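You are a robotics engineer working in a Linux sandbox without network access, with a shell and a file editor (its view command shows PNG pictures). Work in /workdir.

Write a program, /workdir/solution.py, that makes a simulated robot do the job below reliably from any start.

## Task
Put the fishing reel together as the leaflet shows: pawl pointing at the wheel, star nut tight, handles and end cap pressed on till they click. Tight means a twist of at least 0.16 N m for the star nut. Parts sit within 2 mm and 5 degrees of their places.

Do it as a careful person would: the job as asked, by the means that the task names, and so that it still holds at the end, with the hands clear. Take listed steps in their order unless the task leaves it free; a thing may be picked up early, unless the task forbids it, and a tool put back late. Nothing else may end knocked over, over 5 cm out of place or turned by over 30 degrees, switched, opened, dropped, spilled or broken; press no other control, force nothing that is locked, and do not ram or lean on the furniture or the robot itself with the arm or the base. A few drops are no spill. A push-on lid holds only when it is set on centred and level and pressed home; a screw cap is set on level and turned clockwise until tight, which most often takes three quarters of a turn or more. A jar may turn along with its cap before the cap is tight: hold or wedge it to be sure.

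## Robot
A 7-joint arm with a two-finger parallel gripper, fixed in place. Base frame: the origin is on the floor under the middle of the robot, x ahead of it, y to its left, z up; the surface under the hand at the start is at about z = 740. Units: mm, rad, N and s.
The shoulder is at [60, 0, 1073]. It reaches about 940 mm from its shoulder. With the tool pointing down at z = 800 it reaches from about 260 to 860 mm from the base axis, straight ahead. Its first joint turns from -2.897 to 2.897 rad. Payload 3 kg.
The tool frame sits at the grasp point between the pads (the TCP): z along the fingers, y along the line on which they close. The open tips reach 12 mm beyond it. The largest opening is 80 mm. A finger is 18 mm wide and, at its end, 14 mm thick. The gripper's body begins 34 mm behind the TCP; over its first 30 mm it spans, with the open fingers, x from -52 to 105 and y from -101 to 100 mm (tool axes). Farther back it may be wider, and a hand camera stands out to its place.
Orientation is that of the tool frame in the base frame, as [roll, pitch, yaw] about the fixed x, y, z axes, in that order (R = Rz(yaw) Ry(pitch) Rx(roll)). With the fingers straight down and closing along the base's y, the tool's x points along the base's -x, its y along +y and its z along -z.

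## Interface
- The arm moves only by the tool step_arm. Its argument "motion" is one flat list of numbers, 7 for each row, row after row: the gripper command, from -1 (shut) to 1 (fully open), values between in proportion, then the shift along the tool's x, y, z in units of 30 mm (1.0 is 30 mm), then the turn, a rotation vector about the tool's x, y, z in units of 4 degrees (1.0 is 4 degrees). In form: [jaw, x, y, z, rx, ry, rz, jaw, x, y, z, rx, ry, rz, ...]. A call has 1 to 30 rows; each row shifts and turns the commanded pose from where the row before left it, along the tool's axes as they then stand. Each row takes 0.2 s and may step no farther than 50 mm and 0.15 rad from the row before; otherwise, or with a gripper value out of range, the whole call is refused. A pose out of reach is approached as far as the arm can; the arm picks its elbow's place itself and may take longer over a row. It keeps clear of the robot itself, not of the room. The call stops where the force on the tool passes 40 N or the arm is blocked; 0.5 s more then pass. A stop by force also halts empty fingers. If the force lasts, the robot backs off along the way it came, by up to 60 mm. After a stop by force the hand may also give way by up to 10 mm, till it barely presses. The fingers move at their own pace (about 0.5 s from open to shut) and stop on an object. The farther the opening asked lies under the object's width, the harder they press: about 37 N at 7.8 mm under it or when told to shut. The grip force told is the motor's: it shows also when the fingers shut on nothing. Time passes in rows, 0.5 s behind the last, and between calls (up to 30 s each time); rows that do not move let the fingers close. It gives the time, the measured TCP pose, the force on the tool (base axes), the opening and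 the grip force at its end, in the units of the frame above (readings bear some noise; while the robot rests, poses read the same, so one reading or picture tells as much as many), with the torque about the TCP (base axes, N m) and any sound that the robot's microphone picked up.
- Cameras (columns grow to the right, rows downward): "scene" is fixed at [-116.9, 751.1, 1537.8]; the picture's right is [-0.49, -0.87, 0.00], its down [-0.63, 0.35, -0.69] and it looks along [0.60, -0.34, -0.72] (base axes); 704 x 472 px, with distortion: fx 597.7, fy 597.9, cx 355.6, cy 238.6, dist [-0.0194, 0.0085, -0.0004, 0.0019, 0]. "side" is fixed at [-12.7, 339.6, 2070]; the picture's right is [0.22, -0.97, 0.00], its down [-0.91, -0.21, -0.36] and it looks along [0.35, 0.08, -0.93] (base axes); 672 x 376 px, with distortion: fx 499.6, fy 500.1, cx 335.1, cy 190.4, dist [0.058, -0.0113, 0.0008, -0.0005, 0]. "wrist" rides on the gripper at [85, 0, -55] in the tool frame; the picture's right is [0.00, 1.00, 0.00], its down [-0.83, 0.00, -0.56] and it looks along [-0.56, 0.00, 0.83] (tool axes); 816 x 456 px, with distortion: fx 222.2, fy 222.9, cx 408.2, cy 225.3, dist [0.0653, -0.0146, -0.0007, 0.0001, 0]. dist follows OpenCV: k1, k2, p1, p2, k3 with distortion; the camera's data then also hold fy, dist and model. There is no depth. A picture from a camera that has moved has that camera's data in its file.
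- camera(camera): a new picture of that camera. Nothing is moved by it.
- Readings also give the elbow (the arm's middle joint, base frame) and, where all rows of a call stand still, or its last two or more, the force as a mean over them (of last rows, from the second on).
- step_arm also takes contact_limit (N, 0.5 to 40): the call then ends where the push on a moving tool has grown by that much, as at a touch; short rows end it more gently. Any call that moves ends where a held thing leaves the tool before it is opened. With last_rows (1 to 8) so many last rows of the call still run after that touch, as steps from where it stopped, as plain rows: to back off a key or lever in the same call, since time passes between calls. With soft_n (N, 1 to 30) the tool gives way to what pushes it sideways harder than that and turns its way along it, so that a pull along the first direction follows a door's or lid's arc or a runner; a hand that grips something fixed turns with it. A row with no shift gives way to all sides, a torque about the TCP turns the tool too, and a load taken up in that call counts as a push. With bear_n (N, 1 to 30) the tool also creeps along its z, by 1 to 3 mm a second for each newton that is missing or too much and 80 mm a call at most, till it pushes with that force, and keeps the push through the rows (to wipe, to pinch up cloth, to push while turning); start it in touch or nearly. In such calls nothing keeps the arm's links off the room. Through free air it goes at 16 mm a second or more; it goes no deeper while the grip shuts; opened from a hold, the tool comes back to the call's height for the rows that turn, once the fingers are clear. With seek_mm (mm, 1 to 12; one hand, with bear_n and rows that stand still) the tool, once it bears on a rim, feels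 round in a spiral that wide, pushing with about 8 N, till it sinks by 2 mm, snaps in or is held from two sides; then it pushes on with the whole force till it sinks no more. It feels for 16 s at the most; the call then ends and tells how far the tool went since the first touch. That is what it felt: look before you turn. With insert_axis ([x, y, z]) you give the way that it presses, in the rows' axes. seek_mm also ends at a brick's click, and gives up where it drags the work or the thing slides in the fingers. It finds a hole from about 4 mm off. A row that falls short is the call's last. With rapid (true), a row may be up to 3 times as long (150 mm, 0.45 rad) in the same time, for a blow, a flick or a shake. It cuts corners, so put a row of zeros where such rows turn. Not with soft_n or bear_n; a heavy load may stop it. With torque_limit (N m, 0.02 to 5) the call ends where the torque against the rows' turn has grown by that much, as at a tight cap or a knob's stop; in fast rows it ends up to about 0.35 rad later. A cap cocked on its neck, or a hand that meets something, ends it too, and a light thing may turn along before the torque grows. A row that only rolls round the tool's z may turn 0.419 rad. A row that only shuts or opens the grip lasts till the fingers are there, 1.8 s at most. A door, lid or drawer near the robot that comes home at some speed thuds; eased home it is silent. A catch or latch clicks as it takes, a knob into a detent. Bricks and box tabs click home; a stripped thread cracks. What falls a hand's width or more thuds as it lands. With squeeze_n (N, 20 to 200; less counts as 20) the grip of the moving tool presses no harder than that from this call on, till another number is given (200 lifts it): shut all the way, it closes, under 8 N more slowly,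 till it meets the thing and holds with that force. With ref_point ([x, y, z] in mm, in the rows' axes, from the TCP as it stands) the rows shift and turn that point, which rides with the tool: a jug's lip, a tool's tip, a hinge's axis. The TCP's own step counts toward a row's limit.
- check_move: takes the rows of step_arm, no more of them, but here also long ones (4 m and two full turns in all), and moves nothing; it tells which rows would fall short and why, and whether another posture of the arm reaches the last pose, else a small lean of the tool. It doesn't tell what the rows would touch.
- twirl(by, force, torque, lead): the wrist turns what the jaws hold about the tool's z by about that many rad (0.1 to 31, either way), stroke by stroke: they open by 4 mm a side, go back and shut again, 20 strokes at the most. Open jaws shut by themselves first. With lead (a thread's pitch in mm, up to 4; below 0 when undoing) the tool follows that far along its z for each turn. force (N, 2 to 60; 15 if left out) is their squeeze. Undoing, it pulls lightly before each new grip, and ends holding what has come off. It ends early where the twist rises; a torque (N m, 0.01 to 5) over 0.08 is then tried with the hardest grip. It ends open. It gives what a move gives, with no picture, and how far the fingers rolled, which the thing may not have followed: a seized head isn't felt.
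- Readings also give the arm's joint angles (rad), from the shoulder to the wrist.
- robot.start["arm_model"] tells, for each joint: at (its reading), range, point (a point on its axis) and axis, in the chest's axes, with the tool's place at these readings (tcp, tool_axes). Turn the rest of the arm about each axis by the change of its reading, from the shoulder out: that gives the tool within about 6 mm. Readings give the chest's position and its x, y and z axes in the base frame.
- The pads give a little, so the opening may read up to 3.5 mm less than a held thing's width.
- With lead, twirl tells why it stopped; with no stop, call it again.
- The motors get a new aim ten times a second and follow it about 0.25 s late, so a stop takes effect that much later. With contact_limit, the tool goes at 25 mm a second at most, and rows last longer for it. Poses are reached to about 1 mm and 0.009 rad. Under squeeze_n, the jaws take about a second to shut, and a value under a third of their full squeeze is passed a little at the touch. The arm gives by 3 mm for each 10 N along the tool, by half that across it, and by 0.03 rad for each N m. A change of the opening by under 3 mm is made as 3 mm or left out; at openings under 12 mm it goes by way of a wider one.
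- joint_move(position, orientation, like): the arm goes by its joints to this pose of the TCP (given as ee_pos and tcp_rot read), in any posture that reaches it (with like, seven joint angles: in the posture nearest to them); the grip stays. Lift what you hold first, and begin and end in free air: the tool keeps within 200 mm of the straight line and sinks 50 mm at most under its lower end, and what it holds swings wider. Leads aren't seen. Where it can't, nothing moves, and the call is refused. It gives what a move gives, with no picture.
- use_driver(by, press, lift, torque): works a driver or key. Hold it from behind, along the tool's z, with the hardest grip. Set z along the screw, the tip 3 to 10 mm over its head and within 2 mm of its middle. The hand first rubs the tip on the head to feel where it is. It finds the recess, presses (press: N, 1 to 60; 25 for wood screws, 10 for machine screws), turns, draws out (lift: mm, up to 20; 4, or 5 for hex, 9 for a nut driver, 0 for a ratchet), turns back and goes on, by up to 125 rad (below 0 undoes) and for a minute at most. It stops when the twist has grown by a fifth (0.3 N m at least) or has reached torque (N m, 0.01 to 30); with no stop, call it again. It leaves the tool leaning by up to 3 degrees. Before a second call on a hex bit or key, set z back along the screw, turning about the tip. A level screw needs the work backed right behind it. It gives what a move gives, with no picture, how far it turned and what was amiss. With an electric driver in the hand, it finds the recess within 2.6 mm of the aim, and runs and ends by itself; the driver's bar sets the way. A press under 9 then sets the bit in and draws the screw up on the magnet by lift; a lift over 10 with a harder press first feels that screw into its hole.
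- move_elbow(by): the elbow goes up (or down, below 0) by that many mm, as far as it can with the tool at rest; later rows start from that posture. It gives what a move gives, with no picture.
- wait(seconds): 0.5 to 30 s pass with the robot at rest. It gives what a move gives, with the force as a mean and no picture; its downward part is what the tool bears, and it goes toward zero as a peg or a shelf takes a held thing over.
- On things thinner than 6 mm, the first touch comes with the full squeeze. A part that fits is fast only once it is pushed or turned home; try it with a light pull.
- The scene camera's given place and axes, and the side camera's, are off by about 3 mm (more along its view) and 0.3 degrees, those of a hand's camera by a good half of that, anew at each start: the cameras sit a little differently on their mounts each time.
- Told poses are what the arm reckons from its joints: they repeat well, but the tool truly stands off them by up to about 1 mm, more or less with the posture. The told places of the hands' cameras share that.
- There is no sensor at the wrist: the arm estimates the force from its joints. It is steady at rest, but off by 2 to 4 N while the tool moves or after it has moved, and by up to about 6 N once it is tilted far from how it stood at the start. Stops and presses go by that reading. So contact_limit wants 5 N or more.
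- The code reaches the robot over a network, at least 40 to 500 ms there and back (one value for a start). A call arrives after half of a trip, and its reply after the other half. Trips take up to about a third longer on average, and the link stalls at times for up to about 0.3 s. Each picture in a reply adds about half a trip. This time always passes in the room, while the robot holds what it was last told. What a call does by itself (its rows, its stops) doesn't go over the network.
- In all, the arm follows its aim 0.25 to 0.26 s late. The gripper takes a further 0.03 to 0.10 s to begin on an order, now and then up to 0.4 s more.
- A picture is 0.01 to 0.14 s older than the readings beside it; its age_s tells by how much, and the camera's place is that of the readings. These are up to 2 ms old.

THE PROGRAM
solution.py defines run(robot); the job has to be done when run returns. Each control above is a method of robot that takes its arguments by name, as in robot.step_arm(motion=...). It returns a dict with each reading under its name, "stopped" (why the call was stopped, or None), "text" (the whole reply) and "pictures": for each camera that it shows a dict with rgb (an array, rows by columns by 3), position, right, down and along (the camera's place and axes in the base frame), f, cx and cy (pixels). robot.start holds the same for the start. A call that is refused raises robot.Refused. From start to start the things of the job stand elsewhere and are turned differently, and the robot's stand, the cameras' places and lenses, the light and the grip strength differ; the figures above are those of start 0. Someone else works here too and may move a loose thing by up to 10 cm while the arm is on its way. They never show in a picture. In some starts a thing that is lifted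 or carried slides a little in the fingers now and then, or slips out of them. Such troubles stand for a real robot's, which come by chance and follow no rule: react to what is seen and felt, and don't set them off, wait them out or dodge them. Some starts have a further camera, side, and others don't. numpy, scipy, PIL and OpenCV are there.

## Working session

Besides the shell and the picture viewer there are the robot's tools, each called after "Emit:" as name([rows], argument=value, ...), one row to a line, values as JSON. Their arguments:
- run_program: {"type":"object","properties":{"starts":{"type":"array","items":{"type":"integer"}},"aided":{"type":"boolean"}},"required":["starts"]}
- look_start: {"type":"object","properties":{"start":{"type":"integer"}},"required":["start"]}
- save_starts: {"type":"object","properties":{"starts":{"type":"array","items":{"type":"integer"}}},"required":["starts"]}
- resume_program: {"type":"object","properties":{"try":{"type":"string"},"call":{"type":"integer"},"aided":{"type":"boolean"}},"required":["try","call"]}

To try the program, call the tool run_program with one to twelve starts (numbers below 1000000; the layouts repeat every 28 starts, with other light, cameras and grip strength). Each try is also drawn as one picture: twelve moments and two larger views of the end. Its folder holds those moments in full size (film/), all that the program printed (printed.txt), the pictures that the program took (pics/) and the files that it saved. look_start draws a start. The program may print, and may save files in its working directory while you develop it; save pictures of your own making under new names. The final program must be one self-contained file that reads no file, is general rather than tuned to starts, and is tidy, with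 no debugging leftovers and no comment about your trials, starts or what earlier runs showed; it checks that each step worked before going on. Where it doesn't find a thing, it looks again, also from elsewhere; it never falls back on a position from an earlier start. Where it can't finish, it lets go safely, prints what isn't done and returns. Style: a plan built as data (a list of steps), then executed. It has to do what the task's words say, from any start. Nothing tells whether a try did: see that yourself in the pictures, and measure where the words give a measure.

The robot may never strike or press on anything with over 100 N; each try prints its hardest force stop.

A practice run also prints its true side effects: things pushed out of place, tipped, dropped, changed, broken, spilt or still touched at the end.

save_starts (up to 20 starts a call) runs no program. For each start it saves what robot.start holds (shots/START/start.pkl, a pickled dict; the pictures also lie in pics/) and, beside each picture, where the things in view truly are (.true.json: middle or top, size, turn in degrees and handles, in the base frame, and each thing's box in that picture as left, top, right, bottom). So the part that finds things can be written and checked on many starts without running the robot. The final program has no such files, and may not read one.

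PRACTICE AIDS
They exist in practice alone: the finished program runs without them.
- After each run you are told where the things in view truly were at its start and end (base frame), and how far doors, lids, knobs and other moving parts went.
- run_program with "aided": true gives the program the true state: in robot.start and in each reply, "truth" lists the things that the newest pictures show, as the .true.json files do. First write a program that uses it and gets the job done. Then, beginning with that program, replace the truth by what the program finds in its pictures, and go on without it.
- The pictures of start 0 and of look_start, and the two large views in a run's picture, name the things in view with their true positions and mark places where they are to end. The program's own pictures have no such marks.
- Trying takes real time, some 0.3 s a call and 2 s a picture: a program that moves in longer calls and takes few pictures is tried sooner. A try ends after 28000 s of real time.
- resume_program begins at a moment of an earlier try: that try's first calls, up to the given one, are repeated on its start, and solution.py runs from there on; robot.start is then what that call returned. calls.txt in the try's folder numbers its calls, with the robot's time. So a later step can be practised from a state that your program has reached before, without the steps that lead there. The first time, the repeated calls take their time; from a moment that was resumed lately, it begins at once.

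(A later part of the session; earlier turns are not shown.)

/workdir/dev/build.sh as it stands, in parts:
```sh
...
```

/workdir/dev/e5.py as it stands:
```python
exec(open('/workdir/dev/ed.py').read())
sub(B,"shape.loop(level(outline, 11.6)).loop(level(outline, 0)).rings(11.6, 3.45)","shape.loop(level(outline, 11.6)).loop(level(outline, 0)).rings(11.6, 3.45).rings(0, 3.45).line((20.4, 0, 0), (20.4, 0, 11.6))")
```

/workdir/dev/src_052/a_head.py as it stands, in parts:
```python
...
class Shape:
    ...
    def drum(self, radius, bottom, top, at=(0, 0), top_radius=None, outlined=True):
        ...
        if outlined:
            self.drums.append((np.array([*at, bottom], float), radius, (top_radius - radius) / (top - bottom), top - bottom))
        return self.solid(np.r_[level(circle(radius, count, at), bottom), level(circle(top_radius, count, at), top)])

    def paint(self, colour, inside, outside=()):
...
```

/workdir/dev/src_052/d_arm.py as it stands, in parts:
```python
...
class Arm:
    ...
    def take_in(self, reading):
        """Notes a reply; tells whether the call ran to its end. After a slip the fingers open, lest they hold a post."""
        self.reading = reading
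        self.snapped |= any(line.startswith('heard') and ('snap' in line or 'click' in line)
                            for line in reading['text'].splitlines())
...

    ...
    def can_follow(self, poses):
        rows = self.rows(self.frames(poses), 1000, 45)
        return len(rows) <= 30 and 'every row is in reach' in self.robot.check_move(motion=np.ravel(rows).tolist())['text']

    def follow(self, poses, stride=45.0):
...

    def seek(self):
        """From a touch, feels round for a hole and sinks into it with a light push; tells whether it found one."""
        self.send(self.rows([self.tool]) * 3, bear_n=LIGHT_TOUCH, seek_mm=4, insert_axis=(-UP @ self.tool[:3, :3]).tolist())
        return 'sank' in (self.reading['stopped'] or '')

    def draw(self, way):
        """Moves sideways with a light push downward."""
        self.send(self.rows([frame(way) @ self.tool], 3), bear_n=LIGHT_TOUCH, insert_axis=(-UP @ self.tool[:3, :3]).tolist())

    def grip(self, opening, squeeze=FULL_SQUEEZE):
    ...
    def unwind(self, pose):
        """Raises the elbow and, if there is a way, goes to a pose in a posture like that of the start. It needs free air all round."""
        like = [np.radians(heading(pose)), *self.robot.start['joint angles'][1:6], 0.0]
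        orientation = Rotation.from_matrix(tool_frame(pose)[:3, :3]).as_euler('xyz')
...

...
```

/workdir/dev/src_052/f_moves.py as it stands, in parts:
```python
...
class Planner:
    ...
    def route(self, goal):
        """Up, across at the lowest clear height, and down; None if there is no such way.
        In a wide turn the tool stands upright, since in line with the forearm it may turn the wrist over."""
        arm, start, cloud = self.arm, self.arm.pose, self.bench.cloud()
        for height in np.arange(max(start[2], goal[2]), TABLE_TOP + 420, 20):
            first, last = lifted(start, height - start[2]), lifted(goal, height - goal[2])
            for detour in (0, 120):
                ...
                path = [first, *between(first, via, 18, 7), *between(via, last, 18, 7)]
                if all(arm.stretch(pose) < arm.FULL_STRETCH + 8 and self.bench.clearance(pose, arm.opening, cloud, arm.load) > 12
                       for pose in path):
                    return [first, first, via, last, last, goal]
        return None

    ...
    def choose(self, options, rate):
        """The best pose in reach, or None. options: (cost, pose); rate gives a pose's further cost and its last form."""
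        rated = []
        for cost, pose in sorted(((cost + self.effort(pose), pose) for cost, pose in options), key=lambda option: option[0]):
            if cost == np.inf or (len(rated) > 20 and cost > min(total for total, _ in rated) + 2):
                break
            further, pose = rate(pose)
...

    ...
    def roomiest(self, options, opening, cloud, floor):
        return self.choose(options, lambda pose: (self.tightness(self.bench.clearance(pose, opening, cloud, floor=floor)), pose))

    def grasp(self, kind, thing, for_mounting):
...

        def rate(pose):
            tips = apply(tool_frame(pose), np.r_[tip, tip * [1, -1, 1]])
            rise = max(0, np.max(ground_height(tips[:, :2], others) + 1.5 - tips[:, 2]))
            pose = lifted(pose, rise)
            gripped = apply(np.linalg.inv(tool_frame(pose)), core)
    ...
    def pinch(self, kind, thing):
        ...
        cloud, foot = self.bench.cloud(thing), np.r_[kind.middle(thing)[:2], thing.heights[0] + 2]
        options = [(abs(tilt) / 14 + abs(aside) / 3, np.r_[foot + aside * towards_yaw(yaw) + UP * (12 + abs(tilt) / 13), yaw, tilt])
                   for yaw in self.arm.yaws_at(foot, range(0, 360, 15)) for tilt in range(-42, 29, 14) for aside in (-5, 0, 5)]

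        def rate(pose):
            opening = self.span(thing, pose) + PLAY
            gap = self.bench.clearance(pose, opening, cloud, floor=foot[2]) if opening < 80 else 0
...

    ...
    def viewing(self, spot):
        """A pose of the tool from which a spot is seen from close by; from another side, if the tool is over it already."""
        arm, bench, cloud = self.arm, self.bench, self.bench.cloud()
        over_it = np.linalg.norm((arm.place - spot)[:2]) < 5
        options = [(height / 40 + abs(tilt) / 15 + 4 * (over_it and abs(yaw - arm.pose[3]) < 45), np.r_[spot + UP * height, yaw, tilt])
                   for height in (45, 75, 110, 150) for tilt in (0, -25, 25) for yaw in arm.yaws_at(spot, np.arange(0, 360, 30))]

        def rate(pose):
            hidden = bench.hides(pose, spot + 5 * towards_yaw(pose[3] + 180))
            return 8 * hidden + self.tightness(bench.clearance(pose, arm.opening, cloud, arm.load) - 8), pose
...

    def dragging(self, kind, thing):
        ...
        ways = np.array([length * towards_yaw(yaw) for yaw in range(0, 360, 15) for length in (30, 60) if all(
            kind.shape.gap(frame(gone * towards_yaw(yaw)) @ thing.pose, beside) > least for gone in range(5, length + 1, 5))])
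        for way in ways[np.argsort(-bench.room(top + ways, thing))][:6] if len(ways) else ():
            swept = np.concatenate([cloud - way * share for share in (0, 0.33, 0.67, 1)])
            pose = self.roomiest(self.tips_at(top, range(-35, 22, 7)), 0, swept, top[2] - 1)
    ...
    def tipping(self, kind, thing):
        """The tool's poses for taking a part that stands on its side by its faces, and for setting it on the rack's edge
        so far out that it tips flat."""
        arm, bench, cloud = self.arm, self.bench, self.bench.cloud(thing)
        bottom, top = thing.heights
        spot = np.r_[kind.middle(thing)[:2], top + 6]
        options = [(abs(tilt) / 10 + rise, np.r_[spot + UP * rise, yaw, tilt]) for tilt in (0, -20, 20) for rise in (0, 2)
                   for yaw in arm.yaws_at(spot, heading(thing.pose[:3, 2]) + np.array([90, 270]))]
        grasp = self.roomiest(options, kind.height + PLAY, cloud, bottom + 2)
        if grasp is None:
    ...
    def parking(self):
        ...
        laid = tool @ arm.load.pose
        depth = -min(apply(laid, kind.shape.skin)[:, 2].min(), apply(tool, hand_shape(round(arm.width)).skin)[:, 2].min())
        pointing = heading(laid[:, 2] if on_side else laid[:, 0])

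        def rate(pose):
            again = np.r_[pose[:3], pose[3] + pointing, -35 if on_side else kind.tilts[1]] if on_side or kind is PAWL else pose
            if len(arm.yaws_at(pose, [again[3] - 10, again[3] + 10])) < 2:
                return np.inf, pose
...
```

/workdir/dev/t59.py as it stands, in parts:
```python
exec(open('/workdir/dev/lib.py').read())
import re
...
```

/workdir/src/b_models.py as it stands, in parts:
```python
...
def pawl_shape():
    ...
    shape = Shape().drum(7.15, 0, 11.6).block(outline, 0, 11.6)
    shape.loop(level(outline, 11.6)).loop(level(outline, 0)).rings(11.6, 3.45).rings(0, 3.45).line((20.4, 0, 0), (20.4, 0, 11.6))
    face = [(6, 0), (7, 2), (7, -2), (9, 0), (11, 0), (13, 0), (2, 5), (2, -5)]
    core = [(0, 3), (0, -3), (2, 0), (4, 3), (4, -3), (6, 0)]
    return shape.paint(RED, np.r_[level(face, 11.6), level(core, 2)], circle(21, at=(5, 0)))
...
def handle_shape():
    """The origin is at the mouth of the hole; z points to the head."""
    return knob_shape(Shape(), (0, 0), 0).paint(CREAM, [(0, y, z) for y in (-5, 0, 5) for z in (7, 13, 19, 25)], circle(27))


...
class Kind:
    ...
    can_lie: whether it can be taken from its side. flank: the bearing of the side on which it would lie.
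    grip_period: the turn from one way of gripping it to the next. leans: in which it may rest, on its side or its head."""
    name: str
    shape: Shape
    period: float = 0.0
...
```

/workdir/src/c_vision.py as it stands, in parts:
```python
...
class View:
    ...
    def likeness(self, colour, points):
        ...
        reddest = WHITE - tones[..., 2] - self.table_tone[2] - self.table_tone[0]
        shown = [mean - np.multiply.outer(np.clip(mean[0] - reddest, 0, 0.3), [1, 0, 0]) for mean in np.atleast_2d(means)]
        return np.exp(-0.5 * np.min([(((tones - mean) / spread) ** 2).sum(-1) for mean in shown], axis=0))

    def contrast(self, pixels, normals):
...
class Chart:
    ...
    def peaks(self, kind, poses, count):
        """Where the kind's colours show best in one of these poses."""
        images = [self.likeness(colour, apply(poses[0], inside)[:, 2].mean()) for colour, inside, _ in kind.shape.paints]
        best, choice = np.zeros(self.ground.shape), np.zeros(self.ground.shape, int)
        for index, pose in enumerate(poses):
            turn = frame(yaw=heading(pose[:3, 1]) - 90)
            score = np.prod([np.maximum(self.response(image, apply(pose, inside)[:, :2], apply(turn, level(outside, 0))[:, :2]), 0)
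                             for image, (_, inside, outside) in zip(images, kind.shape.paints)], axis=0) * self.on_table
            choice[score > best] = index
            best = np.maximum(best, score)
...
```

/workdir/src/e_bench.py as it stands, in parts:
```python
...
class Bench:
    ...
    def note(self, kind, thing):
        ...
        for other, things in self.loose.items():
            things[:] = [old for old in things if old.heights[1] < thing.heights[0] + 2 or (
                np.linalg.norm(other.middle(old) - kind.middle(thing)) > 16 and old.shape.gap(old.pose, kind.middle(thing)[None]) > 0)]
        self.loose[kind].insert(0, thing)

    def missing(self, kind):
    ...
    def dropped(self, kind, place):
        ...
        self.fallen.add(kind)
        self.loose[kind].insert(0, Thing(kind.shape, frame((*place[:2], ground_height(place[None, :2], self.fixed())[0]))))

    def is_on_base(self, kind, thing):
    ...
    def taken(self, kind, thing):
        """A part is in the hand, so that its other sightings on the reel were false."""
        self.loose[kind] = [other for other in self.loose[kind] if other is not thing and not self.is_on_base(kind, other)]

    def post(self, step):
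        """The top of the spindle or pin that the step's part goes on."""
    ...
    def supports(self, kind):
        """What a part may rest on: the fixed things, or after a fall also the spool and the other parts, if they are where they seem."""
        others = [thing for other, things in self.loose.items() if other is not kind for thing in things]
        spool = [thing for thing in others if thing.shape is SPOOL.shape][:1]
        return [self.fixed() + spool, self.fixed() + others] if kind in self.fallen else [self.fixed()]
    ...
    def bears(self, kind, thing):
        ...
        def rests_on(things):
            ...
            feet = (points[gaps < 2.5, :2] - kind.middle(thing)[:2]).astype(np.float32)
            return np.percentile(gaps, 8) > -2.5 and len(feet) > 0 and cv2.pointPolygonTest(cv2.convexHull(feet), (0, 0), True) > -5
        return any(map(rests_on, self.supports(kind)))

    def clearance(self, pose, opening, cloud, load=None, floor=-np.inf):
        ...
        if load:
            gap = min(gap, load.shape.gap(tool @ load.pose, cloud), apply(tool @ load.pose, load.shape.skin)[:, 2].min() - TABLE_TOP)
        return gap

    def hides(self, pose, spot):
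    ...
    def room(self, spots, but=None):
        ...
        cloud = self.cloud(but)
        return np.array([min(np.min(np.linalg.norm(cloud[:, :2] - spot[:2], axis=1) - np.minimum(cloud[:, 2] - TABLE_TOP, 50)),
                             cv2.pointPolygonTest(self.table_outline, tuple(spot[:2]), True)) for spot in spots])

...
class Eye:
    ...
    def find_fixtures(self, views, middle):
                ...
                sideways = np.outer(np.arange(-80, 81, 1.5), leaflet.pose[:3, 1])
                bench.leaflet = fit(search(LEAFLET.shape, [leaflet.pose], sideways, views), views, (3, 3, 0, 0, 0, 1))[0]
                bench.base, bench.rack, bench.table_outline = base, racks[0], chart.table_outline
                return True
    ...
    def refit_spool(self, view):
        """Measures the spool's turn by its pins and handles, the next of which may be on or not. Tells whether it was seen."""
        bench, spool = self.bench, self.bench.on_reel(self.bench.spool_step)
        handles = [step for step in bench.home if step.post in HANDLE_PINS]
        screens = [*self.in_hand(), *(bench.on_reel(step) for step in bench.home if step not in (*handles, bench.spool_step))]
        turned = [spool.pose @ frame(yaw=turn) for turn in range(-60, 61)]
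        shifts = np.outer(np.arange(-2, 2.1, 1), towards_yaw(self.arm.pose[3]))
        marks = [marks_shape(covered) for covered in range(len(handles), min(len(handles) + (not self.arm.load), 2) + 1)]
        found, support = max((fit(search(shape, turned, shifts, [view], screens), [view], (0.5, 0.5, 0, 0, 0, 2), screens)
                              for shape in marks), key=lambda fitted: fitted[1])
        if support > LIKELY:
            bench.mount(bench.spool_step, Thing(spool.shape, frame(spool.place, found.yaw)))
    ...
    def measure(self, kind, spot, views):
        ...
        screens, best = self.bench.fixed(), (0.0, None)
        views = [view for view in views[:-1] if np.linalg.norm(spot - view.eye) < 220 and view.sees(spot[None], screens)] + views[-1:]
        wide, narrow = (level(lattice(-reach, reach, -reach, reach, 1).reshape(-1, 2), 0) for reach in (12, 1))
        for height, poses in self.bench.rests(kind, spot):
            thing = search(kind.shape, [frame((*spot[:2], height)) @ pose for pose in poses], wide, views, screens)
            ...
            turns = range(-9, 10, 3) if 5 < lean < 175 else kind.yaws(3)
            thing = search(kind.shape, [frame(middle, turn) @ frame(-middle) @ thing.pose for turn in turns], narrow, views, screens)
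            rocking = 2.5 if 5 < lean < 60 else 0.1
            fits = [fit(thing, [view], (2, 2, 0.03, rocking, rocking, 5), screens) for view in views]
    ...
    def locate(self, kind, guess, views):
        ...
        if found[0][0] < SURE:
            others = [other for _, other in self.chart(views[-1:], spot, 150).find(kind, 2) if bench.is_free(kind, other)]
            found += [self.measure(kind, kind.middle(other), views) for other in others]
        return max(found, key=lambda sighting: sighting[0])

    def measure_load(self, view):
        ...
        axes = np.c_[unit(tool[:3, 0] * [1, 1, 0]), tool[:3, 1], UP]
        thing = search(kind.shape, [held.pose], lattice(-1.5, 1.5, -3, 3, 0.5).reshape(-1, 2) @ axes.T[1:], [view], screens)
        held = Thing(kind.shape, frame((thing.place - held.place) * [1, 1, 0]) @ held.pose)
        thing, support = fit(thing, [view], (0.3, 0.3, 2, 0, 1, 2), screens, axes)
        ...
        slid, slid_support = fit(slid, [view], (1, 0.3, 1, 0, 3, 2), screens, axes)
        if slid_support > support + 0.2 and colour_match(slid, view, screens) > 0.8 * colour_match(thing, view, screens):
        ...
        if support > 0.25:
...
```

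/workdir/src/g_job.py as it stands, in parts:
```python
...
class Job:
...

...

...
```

```bash
cd /workdir && export OMP_NUM_THREADS=1 && python3 - <<'E'
exec(open('dev/ed.py').read())
sub(F,'''        """Up, across at the lowest clear height, and down; None if there is no such way.
        In a wide turn the tool stands upright, since in line with the forearm it may turn the wrist over."""
        arm, start, cloud = self.arm, self.arm.pose, self.bench.cloud()
        for height in np.arange(max(start[2], goal[2]), TABLE_TOP + 420, 20):
''','''        """Up, across at the lowest clear height, and down; where that is out of reach, across below the higher end.
        In a wide turn the tool stands upright, since in line with the forearm it may turn the wrist over.
        None if there is no such way."""
        arm, start, cloud = self.arm, self.arm.pose, self.bench.cloud()
        lower, higher = sorted((start[2], goal[2]))
        for height in (*np.arange(higher, TABLE_TOP + 420, 20), *np.arange(lower, higher, 20)[::-1]):
''')
E
python3 - <<'E'
exec(open('/workdir/dev/lib.py').read())
R=recs('050_start163')
j,v=replay('050_start163',rec=R[-1]); a=j.arm
g=j.outlook(heading(j.bench.base.place),470); print(np.array(j.planner.route(g)))
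E
rm -rf dev/src_053 && cp -r src dev/src_053 && python3 - <<'E'
exec(open('/workdir/dev/ed.py').read())
sub(A,'''            self.drums.append((np.array([*at, bottom], float), radius, (top_radius - radius) / (top - bottom), top - bottom))
''','''            self.drums.append((np.array([*at, bottom], float), radius,
                               (top_radius - radius) / (top - bottom), top - bottom))
''')
sub(B,'''    shape.loop(level(outline, 11.6)).loop(level(outline, 0)).rings(11.6, 3.45).rings(0, 3.45).line((20.4, 0, 0), (20.4, 0, 11.6))
''','''    shape.loop(level(outline, 11.6)).loop(level(outline, 0))
    shape.rings(11.6, 3.45).rings(0, 3.45).line((20.4, 0, 0), (20.4, 0, 11.6))
''')
sub(B,'''    return knob_shape(Shape(), (0, 0), 0).paint(CREAM, [(0, y, z) for y in (-5, 0, 5) for z in (7, 13, 19, 25)], circle(27))
''','''    core = [(0, y, z) for y in (-5, 0, 5) for z in (7, 13, 19, 25)]
    return knob_shape(Shape(), (0, 0), 0).paint(CREAM, core, circle(27))
''')
sub(B,'''    grip_period: the turn from one way of gripping it to the next. leans: in which it may rest, on its side or its head."""
''','''    grip_period: the turn from one way of gripping it to the next.
    leans: in which it may rest, on its side or its head."""
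''')
sub(C,'''        shown = [mean - np.multiply.outer(np.clip(mean[0] - reddest, 0, 0.3), [1, 0, 0]) for mean in np.atleast_2d(means)]
''','''        shown = [mean - np.multiply.outer(np.clip(mean[0] - reddest, 0, 0.3), [1, 0, 0])
                 for mean in np.atleast_2d(means)]
''')
sub(C,'''        images = [self.likeness(colour, apply(poses[0], inside)[:, 2].mean()) for colour, inside, _ in kind.shape.paints]
''','''        images = [self.likeness(colour, apply(poses[0], inside)[:, 2].mean())
                  for colour, inside, _ in kind.shape.paints]
''')
sub(C,'''            score = np.prod([np.maximum(self.response(image, apply(pose, inside)[:, :2], apply(turn, level(outside, 0))[:, :2]), 0)
                             for image, (_, inside, outside) in zip(images, kind.shape.paints)], axis=0) * self.on_table
''','''            responses = [self.response(image, apply(pose, inside)[:, :2], apply(turn, level(outside, 0))[:, :2])
                         for image, (_, inside, outside) in zip(images, kind.shape.paints)]
            score = np.prod(np.maximum(responses, 0), axis=0) * self.on_table
''')
sub(D,'''        """Notes a reply; tells whether the call ran to its end. After a slip the fingers open, lest they hold a post."""
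''','''        """Notes a reply; tells whether the call ran to its end.
        After a slip the fingers open, lest they hold a post."""
''')
sub(D,'''        return len(rows) <= 30 and 'every row is in reach' in self.robot.check_move(motion=np.ravel(rows).tolist())['text']
''','''        motion = np.ravel(rows).tolist()
        return len(rows) <= 30 and 'every row is in reach' in self.robot.check_move(motion=motion)['text']
''')
sub(D,'''        self.send(self.rows([self.tool]) * 3, bear_n=LIGHT_TOUCH, seek_mm=4, insert_axis=(-UP @ self.tool[:3, :3]).tolist())
''','''        self.bear_down(self.rows([self.tool]) * 3, seek_mm=4)
''')
sub(D,'''        """Moves sideways with a light push downward."""
        self.send(self.rows([frame(way) @ self.tool], 3), bear_n=LIGHT_TOUCH, insert_axis=(-UP @ self.tool[:3, :3]).tolist())
''','''        """Moves sideways with a light push downward."""
        self.bear_down(self.rows([frame(way) @ self.tool], 3))
''')
sub(D,'''    def seek(self):
''','''    def bear_down(self, rows, **options):
        self.send(rows, bear_n=LIGHT_TOUCH, insert_axis=(-UP @ self.tool[:3, :3]).tolist(), **options)

    def seek(self):
''')
sub(D,'''        """Raises the elbow and, if there is a way, goes to a pose in a posture like that of the start. It needs free air all round."""
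''','''        """Raises the elbow and, if there is a way, goes to a pose in a posture like the one that the arm began in.
        It needs free air all round."""
''')
sub(E,'''            things[:] = [old for old in things if old.heights[1] < thing.heights[0] + 2 or (
                np.linalg.norm(other.middle(old) - kind.middle(thing)) > 16 and old.shape.gap(old.pose, kind.middle(thing)[None]) > 0)]
''','''            things[:] = [old for old in things if old.heights[1] < thing.heights[0] + 2 or (
                np.linalg.norm(other.middle(old) - kind.middle(thing)) > 16
                and old.shape.gap(old.pose, kind.middle(thing)[None]) > 0)]
''')
sub(E,'''        self.loose[kind].insert(0, Thing(kind.shape, frame((*place[:2], ground_height(place[None, :2], self.fixed())[0]))))
''','''        ground = ground_height(place[None, :2], self.fixed())[0]
        self.loose[kind].insert(0, Thing(kind.shape, frame((*place[:2], ground))))
''')
sub(E,'''        self.loose[kind] = [other for other in self.loose[kind] if other is not thing and not self.is_on_base(kind, other)]
''','''        self.loose[kind] = [other for other in self.loose[kind]
                            if other is not thing and not self.is_on_base(kind, other)]
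''')
sub(E,'''        """What a part may rest on: the fixed things, or after a fall also the spool and the other parts, if they are where they seem."""
''','''        """What a part may rest on: the fixed things, or after a fall also the spool and the other parts,
        if they are where they seem."""
''')
sub(E,'''            return np.percentile(gaps, 8) > -2.5 and len(feet) > 0 and cv2.pointPolygonTest(cv2.convexHull(feet), (0, 0), True) > -5
''','''            return (np.percentile(gaps, 8) > -2.5 and len(feet) > 0
                    and cv2.pointPolygonTest(cv2.convexHull(feet), (0, 0), True) > -5)
''')
sub(E,'''            gap = min(gap, load.shape.gap(tool @ load.pose, cloud), apply(tool @ load.pose, load.shape.skin)[:, 2].min() - TABLE_TOP)
''','''            gap = min(gap, load.shape.gap(tool @ load.pose, cloud),
                      apply(tool @ load.pose, load.shape.skin)[:, 2].min() - TABLE_TOP)
''')
sub(E,'''        return np.array([min(np.min(np.linalg.norm(cloud[:, :2] - spot[:2], axis=1) - np.minimum(cloud[:, 2] - TABLE_TOP, 50)),
''','''        nearer = np.minimum(cloud[:, 2] - TABLE_TOP, 50)
        return np.array([min(np.min(np.linalg.norm(cloud[:, :2] - spot[:2], axis=1) - nearer),
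''')
sub(E,'''                bench.leaflet = fit(search(LEAFLET.shape, [leaflet.pose], sideways, views), views, (3, 3, 0, 0, 0, 1))[0]
''','''                leaflet = search(LEAFLET.shape, [leaflet.pose], sideways, views)
                bench.leaflet = fit(leaflet, views, (3, 3, 0, 0, 0, 1))[0]
''')
sub(E,'''        """Measures the spool's turn by its pins and handles, the next of which may be on or not. Tells whether it was seen."""
''','''        """Measures the spool's turn by its pins and handles, the next of which may be on or not.
        Tells whether it was seen."""
''')
sub(E,'''        screens = [*self.in_hand(), *(bench.on_reel(step) for step in bench.home if step not in (*handles, bench.spool_step))]
''','''        screens = [*self.in_hand(),
                   *(bench.on_reel(step) for step in bench.home if step not in (*handles, bench.spool_step))]
''')
sub(E,'''        marks = [marks_shape(covered) for covered in range(len(handles), min(len(handles) + (not self.arm.load), 2) + 1)]
        found, support = max((fit(search(shape, turned, shifts, [view], screens), [view], (0.5, 0.5, 0, 0, 0, 2), screens)
                              for shape in marks), key=lambda fitted: fitted[1])
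''','''        marks = [search(marks_shape(covered), turned, shifts, [view], screens)
                 for covered in range(len(handles), min(len(handles) + (not self.arm.load), 2) + 1)]
        found, support = max((fit(thing, [view], (0.5, 0.5, 0, 0, 0, 2), screens) for thing in marks),
                             key=lambda fitted: fitted[1])
''')
sub(E,'''        views = [view for view in views[:-1] if np.linalg.norm(spot - view.eye) < 220 and view.sees(spot[None], screens)] + views[-1:]
''','''        views = [view for view in views[:-1]
                 if np.linalg.norm(spot - view.eye) < 220 and view.sees(spot[None], screens)] + views[-1:]
''')
sub(E,'''            thing = search(kind.shape, [frame(middle, turn) @ frame(-middle) @ thing.pose for turn in turns], narrow, views, screens)
''','''            turned = [frame(middle, turn) @ frame(-middle) @ thing.pose for turn in turns]
            thing = search(kind.shape, turned, narrow, views, screens)
''')
sub(E,'''            others = [other for _, other in self.chart(views[-1:], spot, 150).find(kind, 2) if bench.is_free(kind, other)]
''','''            others = [other for _, other in self.chart(views[-1:], spot, 150).find(kind, 2)
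                      if bench.is_free(kind, other)]
''')
sub(E,'''        thing = search(kind.shape, [held.pose], lattice(-1.5, 1.5, -3, 3, 0.5).reshape(-1, 2) @ axes.T[1:], [view], screens)
''','''        shifts = lattice(-1.5, 1.5, -3, 3, 0.5).reshape(-1, 2) @ axes.T[1:]
        thing = search(kind.shape, [held.pose], shifts, [view], screens)
''')
sub(E,'''        if slid_support > support + 0.2 and colour_match(slid, view, screens) > 0.8 * colour_match(thing, view, screens):
''','''        if (slid_support > support + 0.2
                and colour_match(slid, view, screens) > 0.8 * colour_match(thing, view, screens)):
''')
sub(E,'''        thing, support = fit(search(kind.shape, poses, shifts, [view], screens), [view], (0.2, 0.2, 2, 1, 1, 5), screens)
''','''        thing = search(kind.shape, poses, shifts, [view], screens)
        thing, support = fit(thing, [view], (0.2, 0.2, 2, 1, 1, 5), screens)
''')
sub(F,'''                if all(arm.stretch(pose) < arm.FULL_STRETCH + 8 and self.bench.clearance(pose, arm.opening, cloud, arm.load) > 12
                       for pose in path):
''','''                if all(arm.stretch(pose) < arm.FULL_STRETCH + 8
                       and self.bench.clearance(pose, arm.opening, cloud, arm.load) > 12 for pose in path):
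''')
sub(F,'''        """The best pose in reach, or None. options: (cost, pose); rate gives a pose's further cost and its last form."""
''','''        """The best pose in reach, or None.
        options: (cost, pose); rate gives a pose's further cost and its last form."""
''')
sub(F,'''        for cost, pose in sorted(((cost + self.effort(pose), pose) for cost, pose in options), key=lambda option: option[0]):
''','''        for cost, pose in sorted(((cost + self.effort(pose), pose) for cost, pose in options),
                                 key=lambda option: option[0]):
''')
sub(F,'''        return self.choose(options, lambda pose: (self.tightness(self.bench.clearance(pose, opening, cloud, floor=floor)), pose))
''','''        def rate(pose):
            return self.tightness(self.bench.clearance(pose, opening, cloud, floor=floor)), pose
        return self.choose(options, rate)
''')
sub(F,'''        options = [(abs(tilt) / 14 + abs(aside) / 3, np.r_[foot + aside * towards_yaw(yaw) + UP * (12 + abs(tilt) / 13), yaw, tilt])
                   for yaw in self.arm.yaws_at(foot, range(0, 360, 15)) for tilt in range(-42, 29, 14) for aside in (-5, 0, 5)]
''','''        options = [(abs(tilt) / 14 + abs(aside) / 3,
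                    np.r_[foot + aside * towards_yaw(yaw) + UP * (12 + abs(tilt) / 13), yaw, tilt])
                   for yaw in self.arm.yaws_at(foot, range(0, 360, 15))
                   for tilt in range(-42, 29, 14) for aside in (-5, 0, 5)]
''')
sub(F,'''        """A pose of the tool from which a spot is seen from close by; from another side, if the tool is over it already."""
''','''        """A pose of the tool from which a spot is seen from close by; from another side, if it is over it already."""
''')
sub(F,'''        options = [(height / 40 + abs(tilt) / 15 + 4 * (over_it and abs(yaw - arm.pose[3]) < 45), np.r_[spot + UP * height, yaw, tilt])
                   for height in (45, 75, 110, 150) for tilt in (0, -25, 25) for yaw in arm.yaws_at(spot, np.arange(0, 360, 30))]
''','''        options = [(height / 40 + abs(tilt) / 15 + 4 * (over_it and abs(yaw - arm.pose[3]) < 45),
                    np.r_[spot + UP * height, yaw, tilt])
                   for height in (45, 75, 110, 150) for tilt in (0, -25, 25)
                   for yaw in arm.yaws_at(spot, np.arange(0, 360, 30))]
''')
sub(F,'''            kind.shape.gap(frame(gone * towards_yaw(yaw)) @ thing.pose, beside) > least for gone in range(5, length + 1, 5))])
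''','''            kind.shape.gap(frame(gone * towards_yaw(yaw)) @ thing.pose, beside) > least
            for gone in range(5, length + 1, 5))])
''')
sub(F,'''        """The tool's poses for taking a part that stands on its side by its faces, and for setting it on the rack's edge
        so far out that it tips flat."""
''','''        """The tool's poses for taking a part that stands on its side by its faces, and for setting it on the
        rack's edge so far out that it tips flat."""
''')
sub(F,'''        options = [(abs(tilt) / 10 + rise, np.r_[spot + UP * rise, yaw, tilt]) for tilt in (0, -20, 20) for rise in (0, 2)
''','''        options = [(abs(tilt) / 10 + rise, np.r_[spot + UP * rise, yaw, tilt])
                   for tilt in (0, -20, 20) for rise in (0, 2)
''')
sub(F,'''        depth = -min(apply(laid, kind.shape.skin)[:, 2].min(), apply(tool, hand_shape(round(arm.width)).skin)[:, 2].min())
''','''        depth = -min(apply(laid, kind.shape.skin)[:, 2].min(),
                     apply(tool, hand_shape(round(arm.width)).skin)[:, 2].min())
''')
sub(F,'''            again = np.r_[pose[:3], pose[3] + pointing, -35 if on_side else kind.tilts[1]] if on_side or kind is PAWL else pose
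''','''            again = pose
            if on_side or kind is PAWL:
                again = np.r_[pose[:3], pose[3] + pointing, -35 if on_side else kind.tilts[1]]
''')
sub(G,'''            route = next((route for route in (self.planner.route(aloft), *outward) if route and arm.can_follow(route)), None)
''','''            routes = self.planner.route(aloft), *outward
            route = next((route for route in routes if route and arm.can_follow(route)), None)
''')
sub(G,'''        """Pictures from those of the outlooks that are in reach. Till the table is known, the hand swings round high over it."""
''','''        """Pictures from those of the outlooks that are in reach.
        Till the table is known, the hand swings round high over it."""
''')
sub(G,'''            swing = np.linspace(heading(arm.place), heading(pose), int(abs(heading(pose) - heading(arm.place)) / 50) + 2)
            route = self.planner.route(pose) if self.bench.leaflet else [*(self.outlook(via, 470) for via in swing[1:-1]), pose]
''','''            here, there = heading(arm.place), heading(pose)
            swing = [self.outlook(via, 470) for via in np.linspace(here, there, int(abs(there - here) / 50) + 2)[1:-1]]
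            route = self.planner.route(pose) if self.bench.leaflet else [*swing, pose]
''')
sub(G,'''        """Sights all the parts that are still missing, in these views and from behind. Some are likely to be on the rack."""
''','''        """Sights all the parts that are still missing, in these views and from behind.
        Some are likely to be on the rack."""
''')
sub(G,'''        on_rack = [(LIKELY, kind, Thing(kind.shape, ridge)) for kind, ridge in zip((BEARING, WASHER, BEARING), bench.ridges()) if kind in kinds]
''','''        on_rack = [(LIKELY, kind, Thing(kind.shape, ridge))
                   for kind, ridge in zip((BEARING, WASHER, BEARING), bench.ridges()) if kind in kinds]
''')
sub(G,'''        sightings = [(score, kind, thing) for kind in kinds for score, thing in chart.find(kind, 4) if bench.is_free(kind, thing)]
''','''        sightings = [(score, kind, thing) for kind in kinds for score, thing in chart.find(kind, 4)
                     if bench.is_free(kind, thing)]
        sightings = sorted([*sightings, *hints], key=lambda sighting: -sighting[0])
''')
sub(G,'''        for spare, (score, kind, thing) in itertools.product((0, 1), sorted([*sightings, *hints], key=lambda sighting: -sighting[0])):
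            taken = any(old.shape.gap(old.pose, kind.middle(thing)[None]) < 4 for other in kinds for old in bench.loose[other])
''','''        for spare, (score, kind, thing) in itertools.product((0, 1), sightings):
            taken = any(old.shape.gap(old.pose, kind.middle(thing)[None]) < 4
                        for other in kinds for old in bench.loose[other])
''')
sub(G,'''        """Where to look for a part next. Without a sighting, the table is looked over again, each time from elsewhere."""
''','''        """Where to look for a part next.
        Without a sighting, the table is looked over again, each time from elsewhere."""
''')
sub(G,'''        """Ends with a part of this kind held so that it can be mounted. Where grasps keep failing, all parts are sought afresh."""
''','''        """Ends with a part of this kind held so that it can be mounted.
        Where grasps keep failing, all parts are sought afresh."""
''')
sub(G,'''        """Replaces a guess by the part that is seen there from the outlook, if there is one. A part that has fallen may
        lie in any way: it is judged by all the views of it, and by one from another side where the first leaves doubt."""
''','''        """Replaces a guess by the part that is seen there from the outlook, if there is one.
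        A part that has fallen may lie in any way: it is judged by all the views of it, and by one from another side
        where the first leaves doubt."""
''')
sub(G,'''        self.set_down(self.needed(self.planner.parking(), f'laying the {arm.kind.name} down'), max(arm.kind.width, arm.width) + PLAY)
''','''        pose = self.needed(self.planner.parking(), f'laying the {arm.kind.name} down')
        self.set_down(pose, max(arm.kind.width, arm.width) + PLAY)
''')
sub(G,'''                shut_in = self.planner.grasp(kind, thing, True) is None and self.planner.grasp(kind, thing, False) is None
''','''                shut_in = all(self.planner.grasp(kind, thing, for_mounting) is None for for_mounting in (True, False))
''')
sub(G,'''        """Lowers the held part onto its post and lets it go: once it is round the post, or will not lift off it again."""
''','''        """Lowers the held part onto its post and lets it go: once it is round the post, or will not lift off it."""
''')
sub(G,'''        """How far the spool is turned from its place. It is looked at from one side after the other, till two measurements agree."""
''','''        """How far the spool is turned from its place.
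        It is looked at from one side after the other, till two measurements agree."""
''')
sub(G,'''        tight = any('rose to the torque' in arm.twirl(by=4 * np.pi, force=15, torque=NUT_TORQUE, lead=NUT_PITCH) for _ in range(5))
''','''        tight = any('rose to the torque' in arm.twirl(by=4 * np.pi, force=15, torque=NUT_TORQUE, lead=NUT_PITCH)
                    for _ in range(5))
''')
sub(G,'''            grasp = self.needed(self.planner.roomiest(options, arm.opening, bench.cloud(step), spot[2] - 12), 'turning the spool')
''','''            grasp = self.needed(self.planner.roomiest(options, arm.opening, bench.cloud(step), spot[2] - 12),
                                'turning the spool')
''')
E
awk 'length>120{print FILENAME":"FNR": "length": "$0}' src/*.py; dev/build.sh
python3 - <<'E'
import ast,glob
def funcs(d):
    t=ast.parse(''.join(open(f).read() for f in sorted(glob.glob(d+'/*.py')))); o={}
    for n in ast.walk(t):
        if isinstance(n,(ast.FunctionDef,ast.ClassDef,ast.Module)) and ast.get_docstring(n): n.body=n.body[1:]
    for n in t.body:
        if isinstance(n,ast.ClassDef):
            for m in n.body: o[n.name+'.'+getattr(m,'name',ast.dump(m))]=ast.dump(m)
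        else: o[getattr(n,'name',ast.dump(n))]=ast.dump(n)
    return o
a,b=funcs('/workdir/dev/src_053'),funcs('/workdir/src')
print([k for k in set(a)|set(b) if a.get(k)!=b.get(k)])
E
(SRC=/workdir/dev/src_053 python3 dev/t59.py /tmp/a.pkl 3 & python3 dev/t59.py /tmp/b.pkl 3; wait); python3 dev/t60.py /tmp/a.pkl /tmp/b.pkl | awk '{print $(NF-2), $NF}' | sort | uniq -c
```

```text
[[ 855.9  -344.6  1018.6   -29.67   24.81]
 [ 855.9  -344.6  1018.6   -29.67   24.81]
 [ 661.44 -198.92 1018.6   -18.09    0.  ]
 [ 466.98  -53.23 1018.6    -6.5   -15.  ]
 [ 466.98  -53.23 1018.6    -6.5   -15.  ]
 [ 466.98  -53.23 1030.     -6.5   -15.  ]]
1952 solution.py
['handle_shape', 'Job.look_round', 'Eye.measure', 'Eye.measure_load', 'Planner.roomiest', 'Job.sight', 'Chart.peaks', 'Arm.can_follow', 'Eye.find_fixtures', 'Eye.inspect', 'Arm.seek', 'Job.unwind', 'Arm.bear_down', 'Bench.room', 'Job.lay_down', 'Arm.draw', 'Bench.dropped', 'Planner.parking', 'Job.make_room', 'Eye.refit_spool', 'pawl_shape']
     29 0.00/0.00 0.0/0.0
```

```bash
cd /workdir && cat dev/inject.py && dev/build.sh dev/debug.py dev/inject.py
```

```text
# ======== injected drops
_travel = Planner.travel
DROP = {}
def travel(s, goal):
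    if 'rng' not in DROP:
        DROP['rng'] = rng = np.random.default_rng(int(abs(s.bench.loose[WHEEL][0].place[0]) * 1000) if s.bench.loose[WHEEL] else 0)
        DROP['steps'] = {10, int(rng.integers(8, 10)), *rng.choice(8, 3, replace=False).tolist()}
    if s.arm.load and STEP[0] in DROP['steps'] and np.linalg.norm((goal[:3] - s.bench.post(PLAN[STEP[0]]))[:2]) < 30 and np.linalg.norm((goal - s.arm.pose)[:2]) > 40:
        DROP['steps'].remove(STEP[0]); route = s.route(goal); corners = [s.arm.pose, *route]
        path = [p for a, b in zip(corners, route) for p in between(a, b, 15, 5) if np.abs(a - b).max() > 1]
        s.arm.follow(path[:1 + int(DROP['rng'].integers(int(len(path) * .9)))])
        slip = Slip(s.arm.kind, s.arm.held.place); s.arm.grip(s.arm.gripped + PLAY); SPY.wait(seconds=1.5); SPY.camera(camera='wrist')
        log('DROPPED', slip.kind.name, slip.place, [(t['centre'], t['tilt']) for t in SPY.truth if t['name'].endswith(slip.kind.name[-3:])])
        raise slip
    return _travel(s, goal)
Planner.travel = travel
2061 solution.py
```

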